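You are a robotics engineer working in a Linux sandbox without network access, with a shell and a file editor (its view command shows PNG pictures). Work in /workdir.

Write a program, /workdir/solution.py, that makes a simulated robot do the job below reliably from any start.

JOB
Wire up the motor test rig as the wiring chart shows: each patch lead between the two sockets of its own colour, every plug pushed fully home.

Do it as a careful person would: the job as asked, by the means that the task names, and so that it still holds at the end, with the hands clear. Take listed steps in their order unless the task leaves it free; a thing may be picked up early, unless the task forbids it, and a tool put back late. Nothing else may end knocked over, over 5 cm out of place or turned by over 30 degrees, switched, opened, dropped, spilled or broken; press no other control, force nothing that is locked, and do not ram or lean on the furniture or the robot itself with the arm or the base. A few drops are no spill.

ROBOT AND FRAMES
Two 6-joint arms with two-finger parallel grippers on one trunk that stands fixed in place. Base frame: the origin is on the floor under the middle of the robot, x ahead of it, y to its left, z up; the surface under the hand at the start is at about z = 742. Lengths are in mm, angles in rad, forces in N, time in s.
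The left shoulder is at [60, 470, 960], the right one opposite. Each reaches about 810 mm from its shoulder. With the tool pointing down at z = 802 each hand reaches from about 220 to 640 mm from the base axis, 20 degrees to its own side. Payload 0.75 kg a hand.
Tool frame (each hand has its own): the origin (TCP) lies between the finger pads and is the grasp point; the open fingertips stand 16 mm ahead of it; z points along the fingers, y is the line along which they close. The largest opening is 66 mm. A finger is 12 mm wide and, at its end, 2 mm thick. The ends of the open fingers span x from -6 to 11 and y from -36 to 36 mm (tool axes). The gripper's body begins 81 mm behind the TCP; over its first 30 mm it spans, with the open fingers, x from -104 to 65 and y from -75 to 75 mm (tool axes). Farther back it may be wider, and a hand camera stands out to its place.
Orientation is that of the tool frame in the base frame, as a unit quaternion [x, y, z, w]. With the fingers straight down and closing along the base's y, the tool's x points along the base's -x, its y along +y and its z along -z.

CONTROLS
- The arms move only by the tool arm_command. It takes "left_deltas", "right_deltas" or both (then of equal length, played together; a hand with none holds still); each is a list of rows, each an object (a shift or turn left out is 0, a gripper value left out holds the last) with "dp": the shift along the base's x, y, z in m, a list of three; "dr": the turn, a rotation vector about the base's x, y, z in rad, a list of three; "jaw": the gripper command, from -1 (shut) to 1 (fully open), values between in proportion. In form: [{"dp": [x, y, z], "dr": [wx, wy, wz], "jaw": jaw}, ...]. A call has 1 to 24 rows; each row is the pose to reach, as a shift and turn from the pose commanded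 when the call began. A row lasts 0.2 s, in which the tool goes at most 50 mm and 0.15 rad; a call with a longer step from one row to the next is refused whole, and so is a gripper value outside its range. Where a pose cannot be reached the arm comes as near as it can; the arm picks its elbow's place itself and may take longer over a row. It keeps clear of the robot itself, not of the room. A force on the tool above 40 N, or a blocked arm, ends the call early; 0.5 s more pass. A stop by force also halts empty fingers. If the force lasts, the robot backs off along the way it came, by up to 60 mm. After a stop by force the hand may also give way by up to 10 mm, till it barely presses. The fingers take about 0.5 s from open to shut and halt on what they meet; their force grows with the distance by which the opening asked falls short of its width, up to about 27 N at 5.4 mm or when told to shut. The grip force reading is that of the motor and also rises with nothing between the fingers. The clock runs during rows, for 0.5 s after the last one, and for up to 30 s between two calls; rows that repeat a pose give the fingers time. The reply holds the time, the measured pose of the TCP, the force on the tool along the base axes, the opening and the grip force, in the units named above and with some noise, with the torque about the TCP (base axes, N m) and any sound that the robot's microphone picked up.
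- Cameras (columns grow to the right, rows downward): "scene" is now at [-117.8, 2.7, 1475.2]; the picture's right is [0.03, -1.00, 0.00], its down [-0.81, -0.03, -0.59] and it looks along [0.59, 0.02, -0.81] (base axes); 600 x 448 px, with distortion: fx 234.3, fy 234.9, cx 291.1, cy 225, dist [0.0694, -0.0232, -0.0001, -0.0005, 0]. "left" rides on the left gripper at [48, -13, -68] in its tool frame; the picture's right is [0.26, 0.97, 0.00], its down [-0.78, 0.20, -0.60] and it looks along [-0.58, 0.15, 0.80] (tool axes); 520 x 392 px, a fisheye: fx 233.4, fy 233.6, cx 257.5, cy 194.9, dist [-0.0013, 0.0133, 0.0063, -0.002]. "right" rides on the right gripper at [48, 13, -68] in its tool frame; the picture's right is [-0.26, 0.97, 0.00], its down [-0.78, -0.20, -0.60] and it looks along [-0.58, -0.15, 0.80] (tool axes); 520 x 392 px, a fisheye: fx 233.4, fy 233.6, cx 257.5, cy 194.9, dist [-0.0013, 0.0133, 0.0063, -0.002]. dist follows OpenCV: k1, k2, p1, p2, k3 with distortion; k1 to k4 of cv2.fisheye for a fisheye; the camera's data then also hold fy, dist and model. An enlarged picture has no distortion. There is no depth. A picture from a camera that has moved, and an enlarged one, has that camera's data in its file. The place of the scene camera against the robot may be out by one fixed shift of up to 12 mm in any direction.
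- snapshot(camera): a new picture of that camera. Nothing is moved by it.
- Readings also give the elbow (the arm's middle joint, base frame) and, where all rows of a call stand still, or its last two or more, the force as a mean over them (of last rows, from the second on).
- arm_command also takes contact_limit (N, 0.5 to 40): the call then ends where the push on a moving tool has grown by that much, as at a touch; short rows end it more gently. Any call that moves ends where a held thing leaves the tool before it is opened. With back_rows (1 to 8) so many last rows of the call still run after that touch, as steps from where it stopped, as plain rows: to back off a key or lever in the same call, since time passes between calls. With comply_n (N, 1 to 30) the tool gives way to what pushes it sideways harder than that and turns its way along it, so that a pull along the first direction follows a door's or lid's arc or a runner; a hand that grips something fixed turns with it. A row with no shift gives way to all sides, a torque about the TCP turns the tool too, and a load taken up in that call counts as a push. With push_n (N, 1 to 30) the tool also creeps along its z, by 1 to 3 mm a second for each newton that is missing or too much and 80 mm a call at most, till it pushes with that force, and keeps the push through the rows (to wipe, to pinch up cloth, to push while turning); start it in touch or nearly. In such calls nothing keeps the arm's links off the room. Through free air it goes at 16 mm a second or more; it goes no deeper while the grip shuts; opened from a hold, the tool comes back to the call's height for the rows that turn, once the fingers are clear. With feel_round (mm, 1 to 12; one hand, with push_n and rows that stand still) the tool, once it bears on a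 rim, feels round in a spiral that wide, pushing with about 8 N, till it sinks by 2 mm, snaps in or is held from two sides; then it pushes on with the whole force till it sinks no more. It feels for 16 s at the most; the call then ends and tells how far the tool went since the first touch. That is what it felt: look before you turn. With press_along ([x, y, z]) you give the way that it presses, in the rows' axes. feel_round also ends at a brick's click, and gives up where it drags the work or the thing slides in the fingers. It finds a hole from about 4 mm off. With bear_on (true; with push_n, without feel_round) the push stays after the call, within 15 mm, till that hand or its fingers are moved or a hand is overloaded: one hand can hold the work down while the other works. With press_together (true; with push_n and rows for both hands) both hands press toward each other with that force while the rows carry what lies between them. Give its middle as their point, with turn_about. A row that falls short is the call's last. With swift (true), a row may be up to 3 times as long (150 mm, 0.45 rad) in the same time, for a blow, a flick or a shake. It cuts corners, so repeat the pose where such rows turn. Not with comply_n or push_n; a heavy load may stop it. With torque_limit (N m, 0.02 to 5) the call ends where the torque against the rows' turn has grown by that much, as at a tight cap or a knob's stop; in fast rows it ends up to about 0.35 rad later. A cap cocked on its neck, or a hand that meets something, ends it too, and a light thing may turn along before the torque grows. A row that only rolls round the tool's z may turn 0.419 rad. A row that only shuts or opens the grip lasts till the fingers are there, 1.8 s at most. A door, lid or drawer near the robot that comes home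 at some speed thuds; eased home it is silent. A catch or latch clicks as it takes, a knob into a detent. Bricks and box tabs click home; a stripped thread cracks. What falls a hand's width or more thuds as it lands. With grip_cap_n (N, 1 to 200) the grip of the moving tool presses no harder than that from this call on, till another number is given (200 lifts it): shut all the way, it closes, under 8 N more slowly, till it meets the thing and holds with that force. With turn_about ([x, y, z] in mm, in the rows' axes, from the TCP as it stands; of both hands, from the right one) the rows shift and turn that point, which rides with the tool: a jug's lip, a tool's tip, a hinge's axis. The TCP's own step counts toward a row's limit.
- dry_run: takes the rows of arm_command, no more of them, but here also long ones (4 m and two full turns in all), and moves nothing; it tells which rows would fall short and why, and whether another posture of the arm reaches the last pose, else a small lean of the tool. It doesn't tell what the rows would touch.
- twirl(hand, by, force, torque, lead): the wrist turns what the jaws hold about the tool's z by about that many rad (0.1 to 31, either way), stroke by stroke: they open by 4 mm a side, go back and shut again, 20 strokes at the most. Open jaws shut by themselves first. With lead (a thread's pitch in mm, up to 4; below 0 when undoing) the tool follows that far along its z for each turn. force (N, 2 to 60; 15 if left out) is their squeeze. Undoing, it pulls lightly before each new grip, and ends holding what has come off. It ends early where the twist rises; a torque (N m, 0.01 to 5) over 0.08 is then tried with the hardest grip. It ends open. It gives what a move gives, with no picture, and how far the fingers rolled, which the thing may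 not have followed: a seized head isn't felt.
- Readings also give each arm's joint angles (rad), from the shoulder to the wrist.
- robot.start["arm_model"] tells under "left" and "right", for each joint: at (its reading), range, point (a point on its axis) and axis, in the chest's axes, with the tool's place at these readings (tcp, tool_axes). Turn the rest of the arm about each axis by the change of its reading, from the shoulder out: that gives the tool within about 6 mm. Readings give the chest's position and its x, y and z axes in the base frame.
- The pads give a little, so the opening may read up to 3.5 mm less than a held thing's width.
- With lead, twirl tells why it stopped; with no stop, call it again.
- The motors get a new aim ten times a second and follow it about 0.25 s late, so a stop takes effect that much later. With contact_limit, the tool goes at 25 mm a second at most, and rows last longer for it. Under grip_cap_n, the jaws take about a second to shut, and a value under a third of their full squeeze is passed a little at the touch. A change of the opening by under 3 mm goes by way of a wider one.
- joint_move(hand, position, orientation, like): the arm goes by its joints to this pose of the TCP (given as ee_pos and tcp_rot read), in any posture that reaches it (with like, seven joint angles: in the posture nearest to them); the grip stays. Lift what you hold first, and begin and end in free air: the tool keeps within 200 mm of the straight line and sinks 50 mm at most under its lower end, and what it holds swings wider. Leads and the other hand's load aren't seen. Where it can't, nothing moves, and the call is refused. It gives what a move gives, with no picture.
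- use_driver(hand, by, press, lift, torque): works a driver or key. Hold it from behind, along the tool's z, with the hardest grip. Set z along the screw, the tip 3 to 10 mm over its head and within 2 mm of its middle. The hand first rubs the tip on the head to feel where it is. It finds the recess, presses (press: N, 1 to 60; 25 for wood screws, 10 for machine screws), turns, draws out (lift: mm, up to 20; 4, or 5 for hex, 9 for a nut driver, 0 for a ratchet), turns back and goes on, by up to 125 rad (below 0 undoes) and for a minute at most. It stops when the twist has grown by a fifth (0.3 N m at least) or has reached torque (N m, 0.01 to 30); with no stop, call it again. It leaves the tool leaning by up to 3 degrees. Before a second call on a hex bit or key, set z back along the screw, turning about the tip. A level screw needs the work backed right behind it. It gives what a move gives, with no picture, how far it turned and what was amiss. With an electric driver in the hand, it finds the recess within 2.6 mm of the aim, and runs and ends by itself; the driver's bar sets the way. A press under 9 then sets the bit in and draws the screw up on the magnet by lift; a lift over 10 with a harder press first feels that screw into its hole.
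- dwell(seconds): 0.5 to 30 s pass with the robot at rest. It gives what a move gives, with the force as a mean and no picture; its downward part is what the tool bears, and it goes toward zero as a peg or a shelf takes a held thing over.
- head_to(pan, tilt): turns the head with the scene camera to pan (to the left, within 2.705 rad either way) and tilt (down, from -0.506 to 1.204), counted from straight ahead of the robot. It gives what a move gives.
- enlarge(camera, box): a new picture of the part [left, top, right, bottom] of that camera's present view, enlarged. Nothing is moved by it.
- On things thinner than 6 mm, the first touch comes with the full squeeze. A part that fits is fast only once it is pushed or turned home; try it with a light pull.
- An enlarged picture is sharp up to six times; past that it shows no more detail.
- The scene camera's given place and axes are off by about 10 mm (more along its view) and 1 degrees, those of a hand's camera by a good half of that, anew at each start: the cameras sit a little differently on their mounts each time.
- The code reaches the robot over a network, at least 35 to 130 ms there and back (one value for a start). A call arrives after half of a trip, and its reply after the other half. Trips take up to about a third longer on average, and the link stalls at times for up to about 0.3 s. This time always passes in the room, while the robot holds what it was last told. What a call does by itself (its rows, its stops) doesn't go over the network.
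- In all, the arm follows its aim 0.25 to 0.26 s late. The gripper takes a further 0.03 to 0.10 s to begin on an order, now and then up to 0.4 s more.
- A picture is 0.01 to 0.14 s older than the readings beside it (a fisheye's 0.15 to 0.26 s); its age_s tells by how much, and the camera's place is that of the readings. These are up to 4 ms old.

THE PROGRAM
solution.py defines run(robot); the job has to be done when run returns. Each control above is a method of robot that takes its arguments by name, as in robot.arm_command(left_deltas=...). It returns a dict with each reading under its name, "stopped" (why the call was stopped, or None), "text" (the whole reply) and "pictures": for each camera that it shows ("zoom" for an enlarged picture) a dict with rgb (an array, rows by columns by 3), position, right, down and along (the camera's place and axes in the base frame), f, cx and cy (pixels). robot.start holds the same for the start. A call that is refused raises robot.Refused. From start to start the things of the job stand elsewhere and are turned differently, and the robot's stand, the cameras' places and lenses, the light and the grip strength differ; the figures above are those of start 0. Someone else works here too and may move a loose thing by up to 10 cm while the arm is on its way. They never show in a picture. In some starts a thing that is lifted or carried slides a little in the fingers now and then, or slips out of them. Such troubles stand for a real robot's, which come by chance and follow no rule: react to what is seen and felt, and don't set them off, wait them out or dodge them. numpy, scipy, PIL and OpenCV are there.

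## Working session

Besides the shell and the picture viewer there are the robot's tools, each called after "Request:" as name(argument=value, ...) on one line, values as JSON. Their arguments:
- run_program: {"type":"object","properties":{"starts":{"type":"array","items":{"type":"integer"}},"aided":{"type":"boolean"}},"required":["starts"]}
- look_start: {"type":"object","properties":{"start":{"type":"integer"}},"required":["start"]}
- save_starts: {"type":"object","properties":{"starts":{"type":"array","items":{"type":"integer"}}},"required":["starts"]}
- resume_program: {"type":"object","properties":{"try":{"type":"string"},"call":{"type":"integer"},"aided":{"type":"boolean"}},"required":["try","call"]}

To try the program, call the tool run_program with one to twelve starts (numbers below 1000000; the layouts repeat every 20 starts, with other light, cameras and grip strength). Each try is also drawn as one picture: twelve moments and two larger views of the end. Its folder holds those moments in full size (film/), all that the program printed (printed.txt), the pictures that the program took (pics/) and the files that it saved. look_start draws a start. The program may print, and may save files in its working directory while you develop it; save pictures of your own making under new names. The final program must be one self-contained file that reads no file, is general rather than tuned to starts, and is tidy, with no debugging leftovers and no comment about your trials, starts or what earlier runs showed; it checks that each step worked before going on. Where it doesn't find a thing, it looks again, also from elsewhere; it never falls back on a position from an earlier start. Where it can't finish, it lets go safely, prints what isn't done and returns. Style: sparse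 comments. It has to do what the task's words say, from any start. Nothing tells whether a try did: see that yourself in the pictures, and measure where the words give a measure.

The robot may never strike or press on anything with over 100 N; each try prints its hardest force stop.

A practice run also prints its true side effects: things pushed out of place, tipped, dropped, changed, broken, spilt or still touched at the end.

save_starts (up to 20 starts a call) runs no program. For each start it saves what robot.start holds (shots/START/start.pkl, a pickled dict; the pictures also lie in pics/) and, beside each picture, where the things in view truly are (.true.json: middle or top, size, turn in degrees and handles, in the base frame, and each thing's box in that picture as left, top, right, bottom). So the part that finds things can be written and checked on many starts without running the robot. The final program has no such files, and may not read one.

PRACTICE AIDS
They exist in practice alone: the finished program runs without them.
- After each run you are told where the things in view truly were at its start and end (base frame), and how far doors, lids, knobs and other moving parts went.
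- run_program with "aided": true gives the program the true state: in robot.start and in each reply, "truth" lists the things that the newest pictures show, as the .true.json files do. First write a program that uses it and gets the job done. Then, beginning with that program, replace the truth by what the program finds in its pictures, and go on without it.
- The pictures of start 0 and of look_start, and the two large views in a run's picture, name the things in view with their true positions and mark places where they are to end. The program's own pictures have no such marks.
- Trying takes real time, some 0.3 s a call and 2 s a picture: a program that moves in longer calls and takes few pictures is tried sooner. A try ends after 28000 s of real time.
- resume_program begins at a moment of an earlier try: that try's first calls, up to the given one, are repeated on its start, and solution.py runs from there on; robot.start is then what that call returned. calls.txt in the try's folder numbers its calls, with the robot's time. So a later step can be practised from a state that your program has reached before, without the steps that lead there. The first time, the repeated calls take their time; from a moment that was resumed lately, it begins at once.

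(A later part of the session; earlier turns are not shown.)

```bash
cd /workdir && cat dev/p3_plug.py dev/p4_hand.py
```

```text
from p2_arm import *
#--

# Points of a plug seen from above: along, across, whether they show its colour, weight.
PATTERN = np.array([(a, b, 1, 1) for a in (-11.5, -6, 0, 6, 11.5) for b in (-3.5, 0, 3.5)]
                   + [(a, b, 1, 1) for a in (-17, -23) for b in (-1.3, 1.3)] + [(-29, 0, 1, 2)]
                   + [(a, b, 0, 1.5) for a in (17.5, 22) for b in (-3, 0, 3)]
                   + [(a, b, 0, 0.5) for a in (-10, 0, 10) for b in (-8, 8)]
                   + [(a, b, 0, 0.5) for a in (-19, -25) for b in (-6.5, 6.5)], float)
Fit = namedtuple('Fit', 'pose share misfit')


def lying(x, y, yaw):
    return frame(rot(Z * yaw), (x, y, LYING_Z))


def heading(T):
    return np.arctan2(T[1, 0], T[0, 0])


def dragged(plug, grip, pull):
    """Where a plug comes to lie when a point of its cable is drawn along."""
    place = plug[:2, 3]
    length = np.linalg.norm(place - grip[:2])
    for head in np.linspace(grip, grip + pull, 6)[1:, :2]:
        way = unit(place - head)
        place = head + length * way
    return lying(*place, np.arctan2(way[1], way[0]))


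class TopView:
    """The table as seen from above at the height of lying plugs, a pixel to a millimetre."""

    def __init__(self, views, low, high):
        self.low = np.array(low, float)
        self.P = grid(np.r_[self.low, LYING_Z], X, np.arange(high[0] - low[0]), Y, np.arange(high[1] - low[1]))
        self.rgb, seen = mosaic(views, self.P)
        self.mat, self.views = mat_colour(self.rgb[seen]), views
        member = memberships(self.rgb, self.mat, COLOURS + ['mat'])
        bare = cv2.blur(member.pop('mat') * seen, (3, 3)) > 0.8
        table = cv2.morphologyEx(bare.astype(np.uint8), cv2.MORPH_CLOSE, np.ones((45, 45))) * seen
        self.member = {c: m * table for c, m in member.items()}
        self.solid = {c: cv2.morphologyEx(m, cv2.MORPH_OPEN, np.ones((2, 2))) for c, m in self.member.items()}
        self.solid['black'] = np.minimum(1.5 * cv2.dilate(self.solid['black'], np.ones((3, 3))), 1)
        beside = {c: cv2.dilate(cv2.erode(m, np.ones((2, 2))), np.ones((6, 6))) > 0.5 for c, m in self.member.items()}
        for c, lighter in SHADE_OF.items():
            self.solid[c] = self.solid[c] * ~np.any([beside[other] for other in lighter], 0)
        self.leads = sum(self.solid.values())

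    def best_view(self, point):
        return min(self.views, key=lambda v: np.abs(v.project(point) / v.rgb.shape[1::-1] - 0.5).max())

    def read(self, im, xy):
        uv = (xy - self.low)[..., ::-1].astype(np.float32)
        return cv2.remap(im, uv.reshape(len(uv), -1, 2), None, cv2.INTER_LINEAR).reshape(xy.shape[:-1])

    def plugs(self, colour, allowed=True, least=0.55):
        """Plugs of a colour as (score, pose), the best first."""
        member = cv2.morphologyEx(self.member[colour], cv2.MORPH_CLOSE, np.ones((3, 3)))
        core = cv2.blur(member, (7, 7)) * allowed
        spots = (core > 0.55) & (core >= cv2.dilate(core, np.ones((5, 5))) - 0.12)
        spots[::2, ::2] = spots[1::2, 1::2] = False
        places = self.P[spots][np.argsort(-core[spots])[:1200], :2]
        if not len(places):
            return []
        yaws = np.arange(0, 2 * np.pi, np.pi / 24)
        offsets = np.stack([PATTERN[:, :2] @ rot(Z * a)[:2, :2].T for a in yaws])
        sign = PATTERN[:, 3] * (2 * PATTERN[:, 2] - 1)
        score = self.read(member, places[:, None, None] + offsets) @ sign / sign[sign > 0].sum()
        found = []
        while score.max() > least and len(found) < 5:
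            i, j = np.unravel_index(np.argmax(score), score.shape)
            pose = lying(*places[i], yaws[j])
            found.append((score[i, j], pose))
            d = np.abs((places - places[i]) @ pose[:2, :2])
            score[(d[:, 0] < 24) & (d[:, 1] < 8)] = 0
        return found

    def covered(self, im, pose, along, across):
        """The mean of a map over a patch that is given in a lying pose's axes."""
        return self.read(im, apply(pose, grid(np.zeros(3), X, along, Y, across))[..., :2]).mean()

    def follow(self, colour, xy, yaw):
        """Follows a cable in steps of 4 mm, also under others. Returns lying poses that point the way that it goes on."""
        own, turns = np.minimum(1.4 * cv2.GaussianBlur(self.solid[colour], (0, 0), 1), 1), np.linspace(-0.9, 0.9, 13)
        paths, scores, best = np.array([[[*xy, yaw]]]), np.zeros(1), (0, [])
        while paths.shape[1] < CABLE / 4 + 20 and scores[0] > best[0] - 8:
            yaws = paths[:, -1, 2:] + turns
            ends = paths[:, -1:, :2] + 4 * np.dstack([np.cos(yaws), np.sin(yaws)])
            fresh = (((ends[:, :, None] - paths[:, None, :-3, :2]) ** 2).sum(-1) > 64).all(-1)
            gain = np.maximum(self.read(own, ends) * fresh, 0.5 * self.read(self.leads, ends)) - 0.5 - 0.9 * np.abs(turns)
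            steps, totals = np.dstack([ends, yaws]).reshape(-1, 3), (scores[:, None] + gain).ravel()
            order = np.argsort(-totals)
            kept = order[np.sort(np.unique(np.round(steps[order] / [3, 3, 0.35]) @ [1e6, 1e3, 1], return_index=True)[1])[:120]]
            paths, scores = np.concatenate([paths[kept // len(turns)], steps[kept, None]], 1), totals[kept]
            if scores[0] > best[0]:
                best = scores[0], paths[0, 1:]
        return [lying(*step) for step in best[1]]


CHAMFER = 0.35
RIMS = [(BARREL_END, BARREL_R - CHAMFER), (-BARREL_END, BARREL_R - CHAMFER), (-BARREL_END, TAIL_R[0]), (TAIL_END, TAIL_R[1]),
        (TAIL_END, 1.8), (TAIL_END - 8, 1.8), (PIN_END, 2), (BARREL_END, 2)]


def plug_bodies(pose):
    """The barrel, tail, cable stub and pin of a plug, each as the points of its two rims."""
    a = np.arange(0, 2 * np.pi, np.pi / 8)
    rims = [np.c_[np.full(len(a), s), r * np.cos(a), r * np.sin(a)] for s, r in RIMS]
    return [apply(pose, np.r_[rims[i], rims[i + 1]]) for i in (0, 2, 4, 6)]


def outline(view, pose):
    """Points of a plug's coloured silhouette in its own frame, with their outward normals in the picture."""
    eye = apply(inverse(pose), view.T[:3, 3])
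    angle = np.arctan2(eye[2], eye[1])
    round_ = angle + np.arange(0, 2 * np.pi, np.pi / 16)

    def points(s, r, a):
        return np.stack(np.broadcast_arrays(s, r * np.cos(a), r * np.sin(a)), -1)

    def shown(P):
        return view.project(apply(pose, P))
    rims = [points(s, r, round_) for s, r in RIMS]
    hulls = [view.project(body) for body in plug_bodies(pose)]
    P, along, part = [], [], []
    for i, count, swell in ((0, 8, CHAMFER), (2, 5, 0)):
        s, r = (np.linspace(RIMS[i], RIMS[i + 1], count + 2)[1:-1] + [0, swell]).T
        for side in (1, -1):
            P.append(points(s, r, angle + side * np.arccos(np.minimum(r / np.hypot(*eye[1:]), 1))))
            along.append(np.tile(X, (count, 1)))
            part += [i // 2] * count
    for i in (0, 1, 3):
        P.append(rims[i])
        along.append(np.cross(X, unit(rims[i] * [0, 1, 1])))
        part += [i // 2] * len(round_)
    P, along, part = np.concatenate(P), np.concatenate(along), np.array(part)
    uv = shown(P)
    normal = unit(shown(P + 0.1 * along) - uv)[:, ::-1] * [1, -1]
    normal *= np.sign(((uv - np.array([h.mean(0) for h in hulls])[part]) * normal).sum(1))[:, None]
    scale = view.f[0] / np.linalg.norm(eye)
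    depth = np.array([depth_in(uv + normal * 0.35 * scale, h) for h in hulls])
    keep = (depth.max(0) < 0) & (depth[part, np.arange(len(P))] < -0.25 * scale)
    return P[keep], normal[keep], scale


def fit_plug(view, colour, pose, spread, mat, covers=(), reaches=(3.5, 2, 1.2, 0.8)):
    """Fits a plug's silhouette. `spread` is the doubt of its pose in its own axes: three shifts, pitch and yaw.
    `covers` are bodies that hide it, or only blend with a black plug if marked as behind it.
    The share is that of the visible outline which lies on an edge of its colour."""
    def moved(y):
        x = y * spread
        return pose @ frame(rot([0, x[3], x[4]]), x[:3])
    y = np.zeros(5)
    for reach in reaches:
        P, normal, scale = outline(view, moved(y))
        uv = view.project(apply(moved(y), P))
        clear = np.ones(len(P), bool)
        for corners, behind in covers:
            if not behind or colour == 'black':
                clear &= depth_in(uv, view.project(corners)) < -0.6 * scale
        P, normal, uv = P[clear], normal[clear], uv[clear]
        if len(P) < 10:
            return Fit(pose, 0, np.inf)
        step = max(0.1 * scale, 0.5)
        w, n = max(int(0.4 * scale / step), 2), int(reach * scale / step) + 2
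        t = np.arange(-n - w, n + w + 1) * step
        rgb, ok = view.at(uv[:, None] + t[:, None] * normal[:, None])
        member = memberships(rgb, mat, [colour])[colour]
        value = np.dstack([rgb / mat, member])
        sums = np.cumsum(np.pad(value, ((0, 0), (1, 0), (0, 0))), 1) / w
        inner, outer = sums[:, w:-w - 1] - sums[:, :-2 * w - 1], sums[:, 2 * w + 1:] - sums[:, w + 1:-w]
        contrast = np.linalg.norm((inner - outer)[..., :3], axis=-1)
        edge = np.sqrt(contrast) * np.maximum(inner - outer, 0)[..., 3] * np.exp(-0.3 * (t[w:-w] / t[-w]) ** 2) * ok[:, w:-w]
        best = np.clip(edge.argmax(1), 1, 2 * n - 1)
        rows = np.arange(len(P))
        near = np.clip(best[:, None] + np.arange(-w // 2, w // 2 + 2), 0, 2 * n)
        weight = contrast[rows[:, None], near] ** 6 + 1e-12
        target = uv + normal * ((t[w:-w][near] * weight).sum(1) / weight.sum(1) + 0.25 * scale * (colour == 'black'))[:, None]
        good = edge[rows, best] > 0.12
        if good.sum() < 8:
            return Fit(pose, 0, np.inf)
        noise = max(0.12 * scale, 0.4)

        def misfit(y):
            return ((view.project(apply(moved(y), P)) - target) * normal).sum(1)[good] / noise
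        trust = np.ones(good.sum())
        for _ in range(5):
            e = misfit(y)
            J = np.stack([(misfit(y + 1e-3 * d) - e) / 1e-3 for d in np.eye(5)], 1)
            y = y - np.linalg.solve(0.25 * (J.T * trust) @ J + np.eye(5), 0.25 * (J.T * trust) @ e + y)
            trust = 1 / (1 + (misfit(y) / (1 + reach)) ** 2)
    e = misfit(y)
    return Fit(moved(y), (np.abs(e) < 3).sum() / len(P), (np.log1p(e * e).sum() + 2.5 * (len(P) - len(e))) / len(P))


def standing_out(view, socket):
    """How far the plug in a socket stands out, from the shading at its rims; None if they don't show."""
    outs, a = np.arange(-1.5, 12, 0.1), np.linspace(-0.7, 0.7, 9)
    arc, score = np.c_[0 * a, np.sin(a), np.cos(a)], 0
    for (s, r), shade, sign in ((RIMS[0], 0.2, 1), (RIMS[1], 1.4, -1), (RIMS[3], -0.4, -1)):
        P = socket + (s - BARREL_END - shade - outs)[:, None, None] * X + r * arc
        near, far = (np.log(view.sample(P + d * X)[0].mean(-1) + 15) for d in (-0.8, 0.8))
        score += sign * np.median(near - far, 1)
    return outs[score.argmax()] if score.max() > 0.55 else None


def overlaid(view, colour, pose, mat, covers):
    """The share of the barrel's visible side that other leads cover."""
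    eye = apply(inverse(pose), view.T[:3, 3])
    a = np.arctan2(eye[2], eye[1]) + np.linspace(-0.8, 0.8, 9)
    uv = view.project(apply(pose, np.arange(-13, 14, 0.5)[:, None, None] * X + BARREL_R * np.c_[0 * a, np.cos(a), np.sin(a)]))
    shown = np.all([depth_in(uv, view.project(corners)) < -4 for corners, _ in covers], 0)
    return (strange(view.at(uv)[0], mat, colour) * shown).sum() / max(shown.sum(), 1)
from p3_plug import *
#--


def attitude(yaw, tilt):
    """Fingers down and leaning forward by `tilt` degrees."""
    return rot(Z * yaw) @ rot(-Y * np.radians(tilt)) @ np.diag([-1.0, 1, -1])


def enlarge(robot, camera, lens, pose, points, margin=0):
    lens.T = pose
    uv, size = lens.project(np.asarray(points, float)), np.array(lens.rgb.shape[1::-1])
    low, high = np.clip(uv.min(0) - margin, 0, size - 40), np.clip(uv.max(0) + margin, 40, size)
    box = [int(v) for v in (*low, *np.maximum(high, low + 40))]
    return View(robot.enlarge(camera=camera, box=box)['pictures']['zoom'])


class Arm(Geometry):
    """Moves a hand to true poses, making up for the sag and the friction of its joints."""
    STIFFNESS = np.array([74, 230, 230, 40, 72, 14]) * 1000.0

    def __init__(self, robot, hand):
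        super().__init__(robot.start, hand)
        self.robot, self.hand, self.side = robot, hand, 1 if hand == 'left' else -1
        self.lens = View(robot.start['pictures'][hand])
        self.snapped = False
        self.update(robot.start)
        self.start_afresh()

    def update(self, reply):
        self.read = read_pose(reply, self.hand)
        self.q = np.array(reply[self.hand + '_joint angles'])[self.JOINTS]
        self.gap = reply[self.hand + '_finger_gap']
        self.snapped |= 'snap' in str(reply.get('heard'))
        if reply.get('stopped'):
            log('STOP', reply['stopped'])  #dbg
            self.start_afresh()
        self.force = np.array(reply.get(self.hand + '_mean force') or reply[self.hand + '_wrist_force'])  #dbg
        DBG['t'] = reply['clock']  #dbg

    def start_afresh(self):
        self.slack, self.load = np.zeros(6), np.zeros(6)
        self.aim = self.command(self.read)

    @property
    def pose(self):
        return self.true(self.read, self.q)

    def play(self, q):
        """Half the width of the band in which friction holds each joint."""
        _, axes, points = self.chain(q)
        return np.array([5, 2.5 - 0.023 * np.cross(axes[1], points[4] - points[1])[2], 6.3, 1.2, 1.4, 4]) / 1000

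    def command(self, read, load=np.zeros(6)):
        """The command that holds the tool at this reading while it exerts a force and a torque."""
        q = self.angles(read)
        T, axes, points = self.chain(q)
        elbow, wrist, tool = (np.cross(axes, c - points)[:, 2] / 1e6 for c in (points[2], points[4], T[:3, 3]))
        sag = np.array([0, 75 * elbow[1] - 46 * wrist[1] + 46 * tool[1], 46 * wrist[2] + 2 * tool[2], 55 * tool[3], 62 * tool[4], 0])
        give = np.c_[np.cross(axes, T[:3, 3] - points), axes] @ load / self.STIFFNESS
        return nudge(read, difference(self.chain(q + sag + self.slack * self.play(q) + give)[0], T))

    def line(self, a, b, speed, least):
        """Rows along a straight line. Where the wrist swings far, the hand turns as its joints would by themselves."""
        d, qa, qb = difference(b, a), self.angles(a), self.angles(b)

        def at(share):
            T = nudge(a, d * share)
            return frame(self.chain(qa + share * (qb - qa))[0][:3, :3], T[:3, 3]) if np.abs(qb - qa)[3:].max() > 0.7 else T
        turn = max(np.linalg.norm(difference(at(s + 0.125), at(s))[3:]) for s in np.arange(0, 1, 0.125)) * 8
        size = max(np.linalg.norm(d[:3]) / 34, turn / 0.1, least) / speed
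        steps = np.r_[0.5, np.ones(int(size)), 0.5, 0.2] if size > 1 else np.ones(2)
        return [at(share) for share in np.cumsum(steps) / steps.sum()]

    def move(self, *goals, gap=None, speed=1.0, rest=1, touch=False, load=np.zeros(6)):
        """Goes through the goals, taking up a load on the way. Returns whether nothing stopped it or held it back."""
        path, aims = [self.read], []
        for goal in goals:
            path += self.line(path[-1], self.to_read(goal), speed, np.abs(load - self.load)[:3].max() / 6)
        q = np.array([self.angles(T) for T in path])
        for T, step, now in zip(path[1:], np.diff(q, axis=0), np.linspace(self.load, load, len(path))[1:]):
            self.slack = np.clip(self.slack + np.clip(step / 6e-4, -1, 1), -1, 1)
            aims.append(self.command(T, now))
        self.load = load
        aims += aims[-1:] * rest
        for first in range(0, len(aims), 24):
            rows = [dict(dp=list(d[:3] / 1000), dr=list(d[3:])) for d in (difference(a, self.aim) for a in aims[first:first + 24])]
            if gap is not None:
                rows[0]['jaw'] = gap / 33 - 1
            reply = self.robot.arm_command(**{self.hand + '_deltas': rows})
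            self.aim = aims[first + len(rows) - 1]
            self.update(reply)
            note('move', hand=self.hand, goal=path[-1], read=self.read, q=self.q, slack=self.slack, rows=rows, reply=reply)  #dbg
            if reply['stopped']:
                return False
        there = np.linalg.norm(difference(path[-1], self.read)[:3]) < 9
        if not there: log('HELD BACK', difference(path[-1], self.read)[:3], touch)  #dbg
        if not touch and (there or self.gap > 14):
            if np.linalg.norm(difference(path[-1], path[0])[:3]) < 45:
                self.slack = np.clip(self.slack + (q[-1] - self.angles(self.read)) / self.play(q[-1]), -1, 1)
            self.aim = self.command(self.read)
        return there

    def settle(self, goal, tolerance):
        """Corrects until the fingertips are within a tolerance of the goal's, for each of the tool's axes."""
        for _ in range(3):
            miss = apply(inverse(goal) @ self.pose, 14 * Z) - 14 * Z
            log('  settle', miss)  #dbg
            if (np.abs(miss) < tolerance).all():
                break
            self.move(goal)

    def unwind(self):
        """Turns the wrist back if it has flipped over."""
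        q = self.angles(self.read)
        if np.abs(q - self.q).max() > 1:
            log('UNWIND', self.q)  #dbg
            self.update(self.robot.joint_move(hand=self.hand, position=list(self.read[:3, 3]), like=list(np.insert(q, 2, 0)),
                                              orientation=list(Rot.from_matrix(self.read[:3, :3]).as_quat())))
            self.start_afresh()

    def grip(self, gap):
        self.update(self.robot.arm_command(**{self.hand + '_deltas': [dict(jaw=gap / 33 - 1)]}))

    def snapshot(self):
        return self.place(View(self.robot.snapshot(camera=self.hand)['pictures'][self.hand]), self.q)

    def zoom(self, points, margin=0):
        eye = self.pose @ nudge(self.mount, self.x[21:])
        return self.place(enlarge(self.robot, self.hand, self.lens, eye, points, margin), self.q)

    def fingers(self, view, length=30):
        """Each finger's corners, and whether it is the one on the far side from the camera."""
        return [(apply(view.tool, finger(self.gap, side, length)), side == self.side) for side in (1, -1)]

    def see_tips(self, view, reach):
        rays = [find_fingertip(view, view.tool, self.gap, side, reach) for side in (1, -1)]
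        if any(ray is None for ray in rays):
            return False
        self.tips = list(zip(rays, fingertips(self.gap)))
        self.learn()
        return True
```

```bash
cd /workdir && cat dev/p1_geo.py dev/p2_arm.py
```

```text
from collections import Counter, defaultdict, namedtuple
from itertools import combinations, product

import cv2
import numpy as np
from scipy.optimize import least_squares
from scipy.spatial.transform import Rotation as Rot

# Lengths in mm. The world frame is the base frame, tied to the rig as the scene camera sees it.
TABLE = 742.0
SOCKET_Z = TABLE + 42.0
DISC_R = 9.0
SOCKETS = [('red', 0), ('black', 30), ('green', 85), ('yellow', 115), ('white', 145), ('red', 200), ('black', 230),
           ('yellow', 260), ('green', 290), ('white', 320), ('blue', 365), ('brown', 395), ('orange', 425),
           ('purple', 455), ('blue', 510), ('orange', 540), ('brown', 570), ('purple', 600)]
ALONG = np.array([s[1] for s in SOCKETS], float)

# A plug's frame lies in the middle of its barrel, with x toward the pin.
BARREL_R, BARREL_END, PIN_END, TAIL_END = 5.95, 14.4, 30.4, -25.6
TAIL_R = (4.2, 2.8)
LYING_Z = TABLE + BARREL_R
CABLE = 330.0

# Log colour against the mat: red - green, blue - green, lightness.
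TONES = dict(red=(1.3, 0.02, -0.45), green=(-0.62, -0.38, -0.4), yellow=(0.34, -1.08, 0.0), orange=(0.72, -0.62, -0.15),
             blue=(-0.32, 0.73, -0.34), purple=(0.58, 0.82, -0.2), brown=(0.48, -0.17, -0.7), black=(0.14, 0.1, -0.8),
             white=(0.17, 0.11, 0.4))
COLOURS = list(TONES)
# The colours whose shaded side or edge can pass for another one.
SHADE_OF = dict(brown=('orange', 'yellow', 'red'), orange=('yellow',), red=('orange',), black=[c for c in TONES if c != 'black'])
X, Y, Z = np.eye(3)
import pickle, time, os  #dbg
np.set_printoptions(precision=2, suppress=True, linewidth=220)  #dbg
DBG = dict(file=None, log=None, t=0)  #dbg
def note(kind, **data):  #dbg
    if 'reply' in data: DBG['t'] = data['reply']['clock']; data['reply'] = {k: v for k, v in data['reply'].items() if k != 'pictures'}  #dbg
    data = {k: dict(v.__dict__, isview=1) if isinstance(v, View) else [dict(w.__dict__, isview=1) for w in v] if k == 'views' else v for k, v in data.items()}  #dbg
    if DBG['file']: pickle.dump((kind, DBG['t'], data), DBG['file']); DBG['file'].flush()  #dbg
def log(*a):  #dbg
    print('%6.1f' % DBG['t'], *a, file=DBG['log'], flush=True)  #dbg


def rot(v):
    return cv2.Rodrigues(np.array(v, float))[0]


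def rotvec(R):
    return Rot.from_matrix(R).as_rotvec()


def frame(R=np.eye(3), p=(0, 0, 0)):
    T = np.eye(4)
    T[:3, :3], T[:3, 3] = R, p
    return T


def inverse(T):
    return frame(T[:3, :3].T, -T[:3, :3].T @ T[:3, 3])


def apply(T, P):
    return np.asarray(P) @ T[:3, :3].T + T[:3, 3]


def unit(v):
    return v / (np.linalg.norm(v, axis=-1, keepdims=True) + 1e-12)


def nudge(T, x):
    return frame(rot(x[3:6]) @ T[:3, :3], T[:3, 3] + x[:3])


def shifted(T, d):
    return frame(p=d) @ T


def difference(a, b):
    return np.r_[a[:3, 3] - b[:3, 3], rotvec(a[:3, :3] @ b[:3, :3].T)]


def sigmoid(x):
    return 1 / (1 + np.exp(-np.clip(x, -30, 30)))


def grid(origin, a, us, b, vs):
    return origin + np.asarray(us)[:, None, None] * a + np.asarray(vs)[None, :, None] * b


def peak(m):
    i, j = np.unravel_index(np.argmax(m), m.shape)
    if not (0 < i < m.shape[0] - 1 and 0 < j < m.shape[1] - 1):
        return None

    def off(a, b, c):
        return 0.5 * (a - c) / min(a - 2 * b + c, -1e-9)
    return i + off(*m[i - 1:i + 2, j]), j + off(*m[i, j - 1:j + 2]), m[i, j]


class View:
    """A picture with the pose of its camera: `told` as given, `T` as corrected."""

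    def __init__(self, pic):
        self.rgb = pic['rgb']
        self.f = np.array([pic['f'], pic.get('fy', pic['f'])])
        self.c = np.array([pic['cx'], pic['cy']])
        self.dist, self.fisheye = pic.get('dist'), pic.get('model') == 'fisheye'
        axes = Rot.from_matrix(np.array([pic['right'], pic['down'], pic['along']]).T).as_matrix()
        self.T = self.told = frame(axes, pic['position'])

    def local(self, P):
        return (P - self.T[:3, 3]) @ self.T[:3, :3]

    def pixels(self, c):
        d = self.dist
        if self.fisheye:
            r = np.hypot(c[..., 0], c[..., 1]) + 1e-9
            t = np.arctan2(r, c[..., 2])
            k = t * np.polyval([*d[::-1], 1], t * t) / r
        else:
            k = 1 / np.maximum(c[..., 2], 1e-3)
            if d is not None:
                r2 = np.minimum((c[..., 0] ** 2 + c[..., 1] ** 2) * k * k, 3)
                k = k * (1 + d[0] * r2 + d[1] * r2 * r2)
        return c[..., :2] * k[..., None] * self.f + self.c

    def project(self, P):
        return self.pixels(self.local(P))

    def at(self, uv):
        uv = uv.astype(np.float32)
        h, w = self.rgb.shape[:2]
        ok = (uv[..., 0] >= 0) & (uv[..., 1] >= 0) & (uv[..., 0] <= w - 1) & (uv[..., 1] <= h - 1)
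        return cv2.remap(self.rgb, uv, None, cv2.INTER_LINEAR, borderMode=cv2.BORDER_REPLICATE).astype(np.float32), ok

    def sample(self, P):
        return self.at(self.project(P))


def mosaic(views, P):
    im, seen = np.zeros(P.shape, np.float32), np.zeros(P.shape[:2], bool)
    for v in views:
        a, ok = v.sample(P)
        im[ok] = a[ok]
        seen |= ok
    return im, seen


def mat_colour(rgb):
    c = rgb.reshape(-1, 3)[::7].astype(np.float32) + 1
    a, b = c[:, 0] / c[:, 1], c[:, 2] / c[:, 1]
    c = c[(a > 0.68) & (a < 0.93) & (b > 0.72) & (b < 0.99) & (c[:, 1] > 70) & (c[:, 1] < 250)]
    if len(c) < 50:
        return np.array([135, 160, 138], np.float32)
    return np.median(c[c[:, 1] >= np.percentile(c[:, 1], 30)], 0)


def tone(rgb, mat):
    v = np.log(rgb / mat + 0.1) - np.float32(np.log(1.1))
    return np.stack([v[..., 0] - v[..., 1], v[..., 2] - v[..., 1], v.mean(-1)], -1)


def unlikeness(t, centre, colour):
    """Squared distance of tones from a shade of a lead's colour, in standard deviations."""
    a, b, light = map(float, centre)
    m = float(np.hypot(a, b))
    along = (t[..., 0] * a + t[..., 1] * b) / m - m
    across = (t[..., 1] * a - t[..., 0] * b) / m
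    dl = t[..., 2] - light
    if colour in ('black', 'white'):
        dl = np.maximum(dl if colour == 'black' else -dl, 0)
        return (along / 0.07) ** 2 + (across / 0.06) ** 2 + (dl / (0.3 if colour == 'black' else 0.15)) ** 2
    return (along / (0.02 + 0.2 * m)) ** 2 + (across / (0.05 + 0.06 * m)) ** 2 + (dl / 0.4) ** 2


def memberships(rgb, mat, colours=COLOURS):
    """How far each pixel belongs to each of these colours of leads, or to the 'mat'."""
    t, like = tone(rgb, mat), {}
    for c, (a, b, light) in TONES.items():
        lit = 1.1 * np.exp(light + np.array([a, 0, b]) - (a + b) / 3) + 0.02
        shades = [TONES[c], tone(np.minimum(lit * mat, 255), mat)][:1 if c == 'black' else 2]
        like[c] = np.exp(-0.5 * np.minimum(np.min([unlikeness(t, s, c) for s in shades], 0), 60))
    dl = np.maximum(np.maximum(-0.7 - t[..., 2], t[..., 2] - 0.2), 0)
    like['mat'] = 2 * np.exp(-0.5 * np.minimum((t[..., 0] ** 2 + t[..., 1] ** 2) / 0.045 ** 2 + (dl / 0.15) ** 2, 60))
    total = sum(like.values()) + 0.01
    return {c: like[c] / total for c in colours}


def strange(rgb, mat, colour, own=True):
    """How far each pixel shows a lead, whatever the light on it. Where `own`, this colour doesn't count."""
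    return np.min([sum(m * np.logical_not(own) if c == colour else m for c, m in memberships(rgb, mat * light).items())
                   for light in (1.5, 1, 0.6, 0.35)], 0)


def socket_shapes(u, v):
    """What a socket on its panel is made of: ground, slope of the light, disc, hole and metal ring."""
    r = np.hypot(u, v)
    return np.stack([np.ones_like(r), v] + [sigmoid((a - r) / 0.3) for a in (DISC_R, 2.2, 3.0)], 1)


def disc_fit(im, step):
    """At each place of a face-on picture: the share of its variance that a socket explains, and the disc's colour."""
    n = int(12 / step)
    v, u = np.mgrid[-n:n + 1, -n:n + 1] * step
    r = np.hypot(u, v)
    use = r <= 12
    Q = np.linalg.qr(socket_shapes(u[use], v[use]))[0]

    def corr(img, w):
        k = np.zeros(r.shape, np.float32)
        k[use] = w
        return cv2.filter2D(img, -1, k)[n:-n, n:-n]
    im = im - 128
    parts = [(corr(im, q) ** 2).sum(-1) for q in Q.T]
    total = corr((im * im).sum(-1), 1) - parts[0] - parts[1]
    ring = (r[use] > 4) & (r[use] < 7.5)
    return sum(parts[2:]) / (np.maximum(total, 0) + 40 * use.sum()), corr(im, ring / ring.sum()) + 128, n


def match_row(views, x, y, half, least, tolerance):
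    """Finds the row of sockets near the plane at x. Returns {socket: place on that plane}."""
    step = 0.75
    P = grid(np.array([x, y, SOCKET_Z]), -Z, np.arange(-110, 110, step), -Y, np.arange(-half, half, step))
    im, ok = mosaic(views, P)
    score, colour, n = disc_fit(im, step)
    hit = (score == cv2.dilate(score, np.ones((21, 21)))) & (score > 0.35) & ok[n:-n, n:-n]
    order = np.argsort(-score[hit])[:40]
    C, t = P[n:-n, n:-n][hit][order], tone(colour[hit][order], mat_colour(views[0].rgb))
    hue = np.array([np.hypot(*(t[:, :2] - TONES[c][:2]).T) / (0.2 + 0.35 * np.hypot(*TONES[c][:2])) for c, _ in SOCKETS])
    pairs = np.argwhere(hue < 1)
    best, found = 0, {}
    for i, a in pairs:
        for j, b in pairs[pairs[:, 0] > i]:
            along = (C[b] - C[a]) / (ALONG[j] - ALONG[i])
            if 0.7 < -along[1] < 1.4 and abs(along[2]) < 0.2:
                d = np.linalg.norm((C[a] + np.outer(ALONG - ALONG[i], along))[:, None] - C, axis=2) + 99 * (hue > 1)
                good = np.flatnonzero(d.min(1) < tolerance)
                worth = (2 - d.min(1)[good] / tolerance).sum()
                if worth > best and len(good) >= least:
                    best, found = worth, {k: C[d[k].argmin()] for k in good}
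    return found


def depth_in(uv, corners):
    """How many pixels each point lies inside the hull of the corners."""
    hull = cv2.convexHull(corners.astype(np.float32))[:, 0]
    edge = unit(np.roll(hull, -1, 0) - hull)
    normal = np.stack([-edge[:, 1], edge[:, 0]], 1)
    return (uv @ normal.T - (hull * normal).sum(1)).min(-1)


def find_socket(view, centre, reach, hidden=(), least=0.45):
    """Where an empty socket shows within `reach` of its expected place, or None. `hidden` are bodies before it."""
    g = np.arange(-reach - 11, reach + 11, 0.5)
    P = grid(centre, Z, g, Y, g)
    uv = view.project(P)
    im, ok = view.at(uv)
    for corners in hidden:
        ok &= depth_in(uv, view.project(corners)) < -0.01 * view.f[0]
    rgb, (u, v) = im[ok], (P[ok] - centre)[:, 1:].T

    def misfit(c, use):
        A = socket_shapes(u[use] - c[0], v[use] - c[1])
        return [rgb[use] - B @ np.linalg.solve(B.T @ B + 1e-3 * np.eye(B.shape[1]), B.T @ rgb[use]) for B in (A, A[:, :2], A[:, :3])]

    def near(c, r=11):
        return np.hypot(u - c[0], v - c[1]) < r

    def merit(c):
        if near(c, 4).sum() < 60:
            return 0, 0
        full, ground, disc = [(e * e).sum() + 10 * len(e) for e in misfit(c, near(c))]
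        return 1 - full / ground, 1 - full / disc
    steps = np.arange(-reach, reach + 0.1, 1.5)
    c = max(((a, b) for a in steps for b in steps), key=lambda c: sum(merit(c)))
    if sum(merit(c)) > 0.3:
        use = near(c)
        c = least_squares(lambda x: misfit(x, use)[0].ravel(), c, loss='soft_l1', f_scale=8, xtol=1e-3, ftol=1e-4).x
    whole, core = merit(c)
    DBG['sock'] = whole, core  #dbg
    return centre + np.r_[0, c] if whole > least and core > least - 0.33 and np.abs(c).max() < reach + 1 else None


def find_rig(views):
    """The sockets' places, and the scene camera's pose corrected to agree with them."""
    v = views[0]
    eye = v.T[:3, 3]
    hits = match_row(views, 535.0, 0, 620, 12, 3)
    if not hits:
        return None
    K, P = list(hits), np.array(list(hits.values()))
    level = eye + (P - eye) * ((SOCKET_Z - eye[2]) / (P[:, 2] - eye[2]))[:, None]
    S = np.array([level[:, 0].mean(), (level[:, 1] + ALONG[K]).mean(), SOCKET_Z]) - np.outer(ALONG, Y)
    rays = unit(v.local(P))

    def cost(x):
        return np.r_[(unit(apply(inverse(nudge(v.told, x)), S[K])) - rays).ravel() / 3e-4, x[:3] / 10, x[3:] / 0.015]
    return S, nudge(v.told, least_squares(cost, np.zeros(6), x_scale=[1, 1, 1, .001, .001, .001]).x)
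from p1_geo import *
#--


def finger(gap, side, length=30):
    """Corners of the last part of a finger in the tool frame; the first is the tip nearest to the camera."""
    edges = (6, -0.2, 0, 0.03), (6, 0.133, 0.8, 0.607), (-6, -0.133, 0, 0.03), (-6, -0.133, 0.8, 0.607)
    return np.array([[x + dx * s, side * (gap / 2 + y + dy * s), 16 - s] for s in (0, length) for x, dx, y, dy in edges])


def fingertips(gap):
    return np.array([finger(gap, side)[0] for side in (1, -1)])


def find_fingertip(view, tool, gap, side, reach):
    """The ray to a fingertip in the axes of an enlarged picture, or None."""
    corners = view.project(apply(tool, finger(gap, side)))
    n, m = int(view.f[0] * 0.07), int(view.f[0] * reach / 90)
    centre = np.round(corners[0])

    def window(k):
        return grid(centre, np.array([0, 1]), np.arange(-k, k + 1), np.array([1, 0]), np.arange(-k, k + 1))
    shape = sigmoid(-depth_in(window(n), corners) / 0.6).astype(np.float32)
    grey = view.at(window(n + m))[0].max(-1)
    p = peak(cv2.matchTemplate(np.minimum(grey, 0.8 * mat_colour(view.rgb)[1]), shape, cv2.TM_CCOEFF_NORMED))
    if p is None or p[2] < 0.85:
        return None
    return unit(np.r_[(corners[0] + [p[1] - m, p[0] - m] - view.c) / view.f, 1])


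def turns(axes, points, angles):
    """The transforms of turns about lines, for arrays of them."""
    R = Rot.from_rotvec((axes * angles[..., None]).reshape(-1, 3)).as_matrix().reshape(*angles.shape, 3, 3)
    T = np.zeros((*angles.shape, 4, 4))
    T[..., :3, :3], T[..., 3, 3] = R, 1
    T[..., :3, 3] = points - (R @ points[..., None])[..., 0]
    return T


class Geometry:
    """An arm's kinematics, and a model of how its true pose departs from its readings, learnt from its camera."""
    JOINTS = [0, 1, 3, 4, 5, 6]
    # Base shift, joint offsets, joint give under load, joint gains, camera shift and turn.
    SPREAD = np.r_[15, 15, 3, [0.035] * 6, [0.012] * 6, [0.004] * 6, [5] * 3, [0.009] * 3]

    def __init__(self, start, hand):
        model, chest = start['arm_model'][hand], np.array(start['chest position'])
        self.q0 = np.array(model['at'])[self.JOINTS]
        self.points = np.array(model['point'])[self.JOINTS] + chest
        self.axes = unit(np.array(model['axis'])[self.JOINTS])
        self.tool0 = frame(Rot.from_matrix(np.array(model['tool_axes']).T).as_matrix(), np.array(model['tcp']) + chest)
        self.wrist = apply(inverse(self.tool0), self.points[4])
        _, axes, points = self.chain(np.zeros(6))
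        upper, fore = points[2] - points[1], points[4] - points[2]
        self.signs, self.links = np.round(axes.sum(1)), np.linalg.norm([upper, fore], axis=1)
        self.crook = np.arctan2(upper[0], upper[2])
        self.mount = inverse(read_pose(start, hand)) @ View(start['pictures'][hand]).told
        self.x = np.zeros(len(self.SPREAD))
        self.postures, self.sights, self.tips = [], [], []

    def chain(self, q):
        T, axes, points = np.eye(4), [], []
        for a, p, step in zip(self.axes, self.points, turns(self.axes, self.points, q - self.q0)):
            axes.append(T[:3, :3] @ a)
            points.append(apply(T, p))
            T = T @ step
        return T @ self.tool0, np.array(axes), np.array(points)

    def angles(self, read):
        """The joint angles for a pose, with the elbow up and the wrist bent forward."""
        d = apply(read, self.wrist) - self.points[1]
        reach, lean, yaw = np.linalg.norm(d), np.arctan2(np.hypot(d[0], d[1]), d[2]), np.arctan2(d[1], d[0])
        up, down = np.arccos(np.clip((self.links ** 2 + reach ** 2 - self.links[::-1] ** 2) / (2 * self.links * reach), -1, 1))
        M = (rot(Z * yaw) @ rot(Y * (lean + down))).T @ read[:3, :3]
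        return self.signs * [yaw, lean - up - self.crook, up + down + self.crook,
                             np.arctan2(M[1, 2], M[0, 2]), np.arccos(np.clip(M[2, 2], -1, 1)), np.arctan2(M[2, 1], -M[2, 0])]

    def strain(self, goal, leeway=0.0):
        """The cost of a true pose near full stretch or a straight wrist; infinite where the arm mustn't go."""
        read = self.to_read(goal, 1)
        q, reach = np.abs(self.angles(read)), np.linalg.norm(apply(read, self.wrist) - self.points[1])
        x, _, z = apply(goal, self.wrist)
        if max((abs(reach - 394) - 194) / 150, abs(q[4] - 1.15) - 0.9, q[3] - 2.3, q[5] - 2.8) > leeway or (x < 198 and z < 960):
            return np.inf
        return max(reach - 545, 0) / 30 + max(0.45 - q[4], 0) * 5

    def posture(self, q):
        T, axes, points = self.chain(q)
        load = np.array([(points[4] + T[:3, 3]) / 2] * 3 + [T[:3, 3]] * 3)
        return axes, points, np.cross(axes, load - points)[:, 2] / 300, q - self.q0

    @staticmethod
    def departure(x, axes, points, lever, q):
        steps = turns(axes, points, x[3:9] + x[9:15] * lever + x[15:21] * q)
        T = frame(p=x[:3])
        for i in range(6):
            T = T @ steps[..., i, :, :]
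        return T

    def true(self, read, q):
        return self.departure(self.x, *self.posture(q)) @ read

    def to_read(self, goal, rounds=3):
        read = goal
        for _ in range(rounds):
            read = inverse(self.departure(self.x, *self.posture(self.angles(read)))) @ goal
        return read

    def place(self, view, q):
        """Corrects a hand picture's pose, and notes the true pose of the tool in it."""
        view.q, view.read = q, view.told @ inverse(self.mount)
        view.tool = self.true(view.read, q)
        view.T = view.tool @ nudge(self.mount, self.x[21:])
        return view

    def saw(self, view, found, known):
        """Notes that things at the `known` places show where the view would put `found`."""
        if len(known):
            self.postures.append((*self.posture(view.q), view.read))
        for a, b in zip(found, known):
            ray = view.local(a)
            self.sights.append((len(self.postures) - 1, unit(ray), b, (0.15 + np.linalg.norm(ray) / 1000) / np.linalg.norm(ray)))

    def learn(self):
        tip_rays, tip_places = np.reshape(self.tips, (-1, 2, 3)).transpose(1, 0, 2)
        if self.sights:
            *posture, read = map(np.array, zip(*self.postures))
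            index, rays, places, noise = map(np.array, zip(*self.sights))

        def cost(y):
            x = y * self.SPREAD
            mount = nudge(self.mount, x[21:])
            e = (unit(apply(inverse(mount), tip_places)) - tip_rays) / 0.001
            if self.sights:
                T = (self.departure(x, *posture) @ read @ mount)[index]
                seen = unit(((places - T[:, :3, 3])[:, None] @ T[:, :3, :3])[:, 0])
                e = np.r_[(seen - rays) / noise[:, None], e]
            size = (e * e).sum(1, keepdims=True) / 4 + 1e-9
            return np.r_[(e * np.sqrt(2 * (np.sqrt(1 + size) - 1) / size)).ravel(), y]
        fit = least_squares(cost, self.x / self.SPREAD, xtol=1e-4, ftol=1e-4, max_nfev=30)
        self.x = fit.x * self.SPREAD
        self.fit = fit  #dbg


def read_pose(reply, hand):
    return frame(Rot.from_quat(reply[hand + '_tcp_rot']).as_matrix(), reply[hand + '_ee_pos'])
```

```bash
cd /workdir && cat dev/p5_bench.py; cat dev/rd.py dev/v1.py; grep -n "overlaid" runs/017_start*/log.txt | awk '{print $1,$2,$3,$4,$5}' | awk '$NF>0.03' | head -60
```

```text
from p4_hand import *
#--


def hand_points(gap):
    """Points on the outside of the fingers and the gripper's body, in the tool frame."""
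    fingers = [finger(gap, side, length)[4:] for length in np.r_[0:45:3, 45:97:8] for side in (1, -1)]
    return np.concatenate(fingers + [list(product(np.linspace(-104, 65, 7), np.linspace(-75, 75, 5), (-81, -111)))])


def sockets_of(colour):
    return [k for k, (c, _) in enumerate(SOCKETS) if c == colour]


class Bench:
    """What is known of the rig and the leads."""

    def __init__(self, robot):
        self.robot, self.lens = robot, View(robot.start['pictures']['scene'])
        self.filled, self.pushed = set(), set()  # sockets with a plug; those where it was pushed home
        self.stands = defaultdict(list)  # for each socket: how far its plug has seemed to stand out
        self.missed = []  # colour and place of each plug that wasn't taken up

    def scene_views(self):
        views = [enlarge(self.robot, 'scene', self.lens, self.eye, [[x, y + d, z] for x, z in ((230, TABLE), (580, 820)) for d in (-200, 200)])
                 for y in self.middle + np.array([330, 0, -330])]
        for v in views:
            v.T = self.eye
        return views

    def survey(self):
        for pan, tilt in ((0, 0.92), (0.2, 0.8), (-0.2, 0.8), (0, 1.05)):
            self.robot.head_to(pan=pan, tilt=tilt)
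            self.eye, self.middle = View(self.robot.snapshot(camera='scene')['pictures']['scene']).told, 0
            rig = find_rig(self.scene_views())
            if rig:
                self.S, self.eye = rig
                self.face, self.middle = self.S[0, 0], self.S[:, 1].mean()
                log('rig', self.S[0])  #dbg
                return True
        return False

    def empty(self, colour):
        return [k for k in sockets_of(colour) if k not in self.filled]

    def anchors(self, colour):
        """Where this lead's cable leaves its seated plugs."""
        return [self.S[k] + (TAIL_END - BARREL_END) * X for k in sockets_of(colour) if k in self.filled]

    def look(self):
        self.top = TopView(self.scene_views(), (200, self.middle - 520), (640, self.middle + 520))
        for k in range(len(SOCKETS)):
            self.check_socket(k)
        self.loose = {colour: self.find_plugs(colour, self.top) for colour in COLOURS}
        log('stands', ' '.join('%d:%.1f' % (k, s[-1]) for k, s in self.stands.items() if s), 'proud', self.proud())  #dbg
        note('look', views=self.top.views, loose=self.loose, S=self.S, home=set(self.filled), stands=dict(self.stands))  #dbg

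    def check_socket(self, k):
        socket, view = self.S[k], self.top.best_view(self.S[k])
        disc = socket + [(DISC_R + 1) * rot(X * a)[:, 1] for a in np.arange(0, 6.3, 0.4)]
        fit = min((fit_plug(view, SOCKETS[k][0], frame(p=socket - (BARREL_END + out) * X), [3, 0.5, 0.05, 0.002, 0.02], self.top.mat,
                            [(disc, False)], (2, 1.2, 0.8)) for out in (0, 4, 8)), key=lambda f: f.misfit)
        if fit.share > 0.55:
            if k not in self.filled: log('FOUND IN', k, fit.share)  #dbg
            self.filled.add(k)
            out = standing_out(view, socket)
            if out is not None:
                self.stands[k].append(out)
        elif fit.share < 0.3 and k in self.filled and find_socket(view, socket, 2) is not None:
            log('CAME OUT', k, fit.share)  #dbg
            self.note_empty(k)

    def note_push(self, k):
        self.pushed.add(k)
        self.stands[k] = []

    def note_empty(self, k):
        self.filled.remove(k)
        self.pushed.discard(k)
        self.stands[k] = []

    def proud(self, limit=1):
        """The filled sockets whose plugs may stand out by more than the limit, or have crept out by half of it."""
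        def out(stands):
            return stands and max(stands[-1], 1.8 * (stands[-1] - np.median(stands[:3]))) > limit
        return [k for k in sorted(self.filled) if k not in self.pushed or out(self.stands[k])]

    def misses(self, colour, plug):
        return sum(c == colour and np.linalg.norm(place - plug[:3, 3]) < 12 for c, place in self.missed)

    def find_plugs(self, colour, top):
        wanted, found = len(self.empty(colour)), []
        free = (top.P[..., 0] < self.face - 4) | (np.abs(top.P[..., 1] - self.middle) > 335)
        for score, pose in top.plugs(colour, free) if wanted else []:
            fit = fit_plug(top.best_view(pose[:3, 3]), colour, pose, [3, 2, 0.3, 0.02, 0.15], top.mat)
            if score + fit.share > 1.3:
                found.append((score + fit.share - 0.15 * self.misses(colour, fit.pose), fit.pose))
        found.sort(key=lambda f: -f[0])
        if len(found) < wanted or wanted and found[wanted - 1][0] < 1.7: log('look', colour, wanted, np.array([f[0] for f in found]))  #dbg
        return [pose for _, pose in found[:wanted]]

    def clear(self, tool, gap, margin, own=None):
        """Whether the hand keeps off the rig, what stands on it and the seated plugs."""
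        P = apply(tool, hand_points(gap))
        height = np.interp(P[:, 0] - self.face, [-margin - 0.01, -margin, 25, 100, 110], [-99, 76, 95, 95, 400])
        height += 45 * (P[:, 0] > self.face + 55) * (np.abs(P[:, 1] - self.S[-4:, 1].mean()) < 45)
        hit = (np.abs(P[:, 1] - self.middle) < 330) & (P[:, 2] < TABLE + height)
        for k in self.filled - {own}:
            d = P - self.S[k]
            hit |= (d[:, 0] > -43) & (np.hypot(d[:, 1], np.maximum(d[:, 2], 0)) < BARREL_R + 1.5) & (d[:, 2] > -12)
        return not hit.any()

    def clutter(self, colour, plug):
        """How much of each other colour lies where the fingers would close on a plug."""
        return {c: 8 * self.top.covered(m, plug, np.arange(-12, 11, 2), np.arange(-12, 13)) for c, m in self.top.solid.items() if c != colour}

    def cable(self, colour, plug):
        return self.top.follow(colour, apply(plug, TAIL_END * X)[:2], heading(plug) + np.pi)

    def across(self, colour, plug, steps):
        """For each colour, at how many of the first steps of a loose plug's cable it shows on top."""
        path = np.array([[T[:2, 3] for T in [plug] + self.cable(colour, plug)[:steps]]])
        return {c: (self.top.read(m, path) > 0.6).sum() for c, m in self.top.solid.items()}

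    def overhung(self, colour, plug):
        """Whether a lead that is plugged in hangs over a loose plug or shuts it in."""
        across = self.across(colour, plug, 20)
        return sum(share + across[c] for c, share in self.clutter(colour, plug).items() if self.anchors(c)) > 0.3

    def drapes(self, plug):
        """For each lead, how surely it will hang over this place once both its plugs are in."""
        a, b = self.S[[sockets_of(c) for c in COLOURS], 1].T
        width = (a - b) / 2 * (1 - (max(self.face - plug[0, 3], 0) / 180) ** 2)
        return dict(zip(COLOURS, sigmoid((width + 24 - np.abs(plug[1, 3] - (a + b) / 2)) / 6)))

    def crowding(self, colour, plug):
        """How unfit a place is for leaving a plug."""
        leads, own = (self.top.covered(m, plug, np.arange(-36, 37, 3), np.arange(-20, 21, 2)) for m in (self.top.leads, self.top.solid[colour]))
        hung = max(share for c, share in self.drapes(plug).items() if c != colour)
        return (12 * (leads - own) + 1.5 * hung + max(plug[0, 3] - self.face + 160, 0) / 40 + max(315 - plug[0, 3], 0) / 20
                + 1.2 * (1 - plug[0, 0]) + abs(plug[1, 3] - self.S[self.empty(colour), 1].mean()) / 300)

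    def order(self, late):
        """The leads still to do, in the order in which they get least in each other's way."""
        todo = [c for c in COLOURS if self.empty(c)]
        before = np.zeros((len(todo), len(todo)))
        for i, a in enumerate(todo):
            crowds, under = [self.clutter(a, p) for p in self.loose[a]], [self.across(a, p, 42) for p in self.loose[a]]
            for j, b in enumerate(todo):
                if a != b:
                    covers = sum(self.drapes(p)[a] * max(p[0, 3] - self.face + 190, 0) / 120 for p in self.loose[b])
                    before[i, j] = (covers + sum(2 * crowd[b] for crowd in crowds) + min(sum(n[b] for n in under), 1.5)
                                    + 4 * (a in late) + 2 * (len(self.empty(a)) > len(self.empty(b))) + 0.01 * (j < i))
        best = {(): (0, [])}
        for size in range(1, len(todo) + 1):
            for group in combinations(range(len(todo)), size):
                rests = [(i, tuple(j for j in group if j != i)) for i in group]
                best[group] = min((before[i, list(rest)].sum() + best[rest][0], [i] + best[rest][1]) for i, rest in rests)
        return [todo[i] for i in best[tuple(range(len(todo)))][1]]

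    def trace(self, colour):
        """Follows a lead toward a loose end from its seated plug, or else from where it shows best.
        Returns points of it with their distance from that end."""
        for tail in self.anchors(colour):
            ray = tail - self.eye[:3, 3]
            path = self.top.follow(colour, (tail + ray * (LYING_Z - tail[2]) / ray[2])[:2], np.pi)
            return [(pose, min(CABLE + 30, 4 * len(path)) - 4 * n) for n, pose in enumerate(path)]
        core = cv2.blur(self.top.solid[colour], (3, 3)) * (self.top.P[..., 0] < self.face - 10)
        start = self.top.P.reshape(-1, 3)[core.argmax(), :2]
        path = max((self.top.follow(colour, start, yaw) for yaw in np.arange(0, 6.3, 0.8)), key=len)
        return [(pose, 4 * (len(path) - n)) for n, pose in enumerate(path)]

    def guess_plug(self, colour):
        """Where a loose plug that doesn't show may lie: beyond the last that is seen of its cable."""
        for pose, length in self.trace(colour)[-1:]:
            return pose @ frame(p=(length - TAIL_END) * X)
        return lying(self.face - 120, self.S[sockets_of(colour), 1].mean(), 0)

    def handholds(self, colour, plug):
        """Points by which a loose plug's cable can be taken, as (cost, pose, distance from the plug)."""
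        points = [(pose, 4 * n) for n, pose in enumerate(self.cable(colour, plug), 1)] if self.loose[colour] else self.trace(colour)
        own, others = self.top.solid[colour], self.top.leads - self.top.solid[colour]
        for pose, length in points[::2]:
            if 12 < length < 180 and self.top.covered(own, pose, np.arange(-8, 9, 2), np.arange(-1, 2)) > 0.45:
                near, far = (self.top.covered(self.top.leads, pose, np.arange(-n, n + 1, 2), np.r_[-n:-3, 4:n + 1]) for n in (11, 22))
                caught = self.top.covered(others, pose, np.arange(-9, 10), np.arange(-8, 9))
                yield 15 * (near + far) + 30 * caught + abs(length - 90) / 100 + 1.5 * self.misses(colour, pose), pose, length

    def pulls(self, colour, plug):
        """Ways to draw a plug into the open by its cable, as (cost, grip, pull, where the plug comes to lie)."""
        others = sum(m * (1 if self.empty(c) else 5) for c, m in self.top.solid.items() if c != colour)
        for cost, pose, length in self.handholds(colour, plug):
            grip = pose[:3, 3]
            for far, angle in product((40, 70, 100, 130), np.arange(0, 2 * np.pi, np.pi / 8)):
                path = lying(*grip[:2], angle)
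                end, toward = apply(path, far * X), path[:3, 0] @ unit(plug[:3, 3] - grip)
                slack = all(np.linalg.norm(end - a) < CABLE - length - 25 for a in self.anchors(colour))
                if slack and 225 < end[0] < self.face - 60 and abs(end[1] - self.middle) < 380 and toward < 0.1:
                    rest = dragged(plug, grip, end - grip)
                    swept = self.top.covered(others, path, np.arange(0, far + 10, 2), np.arange(-14, 15, 2)) * far / 4
                    yield cost + swept + 1 + toward + self.crowding(colour, rest), pose, end - grip, rest
import pickle,glob,sys
from p6_job import *
def V(d):
    v=View.__new__(View); v.__dict__.update(d); return v
def notes(path,kinds=None):
    f=open(path+'/notes.pkl','rb')
    while True:
        try: k,t,d=pickle.load(f)
        except Exception: return
        if kinds and k not in kinds: continue
        for a in d:
            if isinstance(d[a],dict) and d[a].get('isview'): d[a]=V(d[a])
            if a=='views': d[a]=[V(w) for w in d[a]]
        yield k,t,d
def draw(view,poses,size=330,text='',flip=True,extra=()):
    im=np.clip(255*(view.rgb/255.)**0.8,0,255).astype(np.uint8).copy()
    for pose,col in poses:
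        if pose is None: continue
        P,n,_=outline(view,pose)
        for p in view.project(apply(pose,np.r_[P,[[PIN_END,0,0]]])): cv2.circle(im,tuple(map(int,np.round(p))),2,col,-1)
    for P in extra:
        if P is not None: cv2.drawMarker(im,tuple(map(int,np.round(view.project(P)))),(0,255,255),0,14,1)
    if flip: im=im[::-1,::-1]
    k=size/max(im.shape[:2]); im=cv2.resize(im,None,fx=k,fy=k,interpolation=cv2.INTER_AREA)
    out=np.zeros((size,size,3),np.uint8); out[:im.shape[0],:im.shape[1]]=im[:size,:size]
    cv2.putText(out,text,(3,size-6),0,0.45,(255,0,255),1,cv2.LINE_AA); return out
def tile(ims,cols,name='view/b.png'):
    ims=ims+[np.zeros_like(ims[0])]*(-len(ims)%cols)
    cv2.imwrite(name,np.vstack([np.hstack(ims[i:i+cols]) for i in range(0,len(ims),cols)])[...,::-1])
import sys; sys.path.insert(0,'dev')
from rd import *
# v1.py run[:t0:t1] ... : hover / held fits
ims=[]
for a in sys.argv[1:]:
    run,t0,t1=(a.split(':')+['0','9999'])[:3] if ':' in a else (a,0,9999)
    N=list(notes('runs/'+run,('hover','held','socket')))
    for i,(k,t,d) in enumerate(N):
        if k=='socket' or not float(t0)<=t<=float(t1): continue
        s=N[i+1][2] if k=='held' and i+1<len(N) and N[i+1][0]=='socket' else {}
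        ims.append(draw(d['view'],[(d['seen'],(255,255,0))],400,'%s %s %.0f'%(run[-7:],k,t),extra=[s.get('found')]))
tile(ims,4)
runs/017_start34/log.txt:414:1098.4 overlaid 0.10  
runs/017_start34/log.txt:433:1149.3 overlaid 0.09  
runs/017_start34/log.txt:451:1200.0 overlaid 0.10  
runs/017_start34/log.txt:482:1283.4 overlaid 0.05  
runs/017_start35/log.txt:317: 790.3 overlaid 0.11 
runs/017_start35/log.txt:335: 840.2 overlaid 0.06 
runs/017_start35/log.txt:375: 946.4 overlaid 0.13 
runs/017_start36/log.txt:227: 615.3 overlaid 0.08 
runs/017_start64/log.txt:279: 722.1 overlaid 0.05 
runs/017_start64/log.txt:354: 898.9 overlaid 0.12 
runs/017_start64/log.txt:373: 950.8 overlaid 0.14 
runs/017_start64/log.txt:392:1001.7 overlaid 0.17  
runs/017_start64/log.txt:411:1056.5 overlaid 0.16  
runs/017_start64/log.txt:430:1111.0 overlaid 0.16  
```

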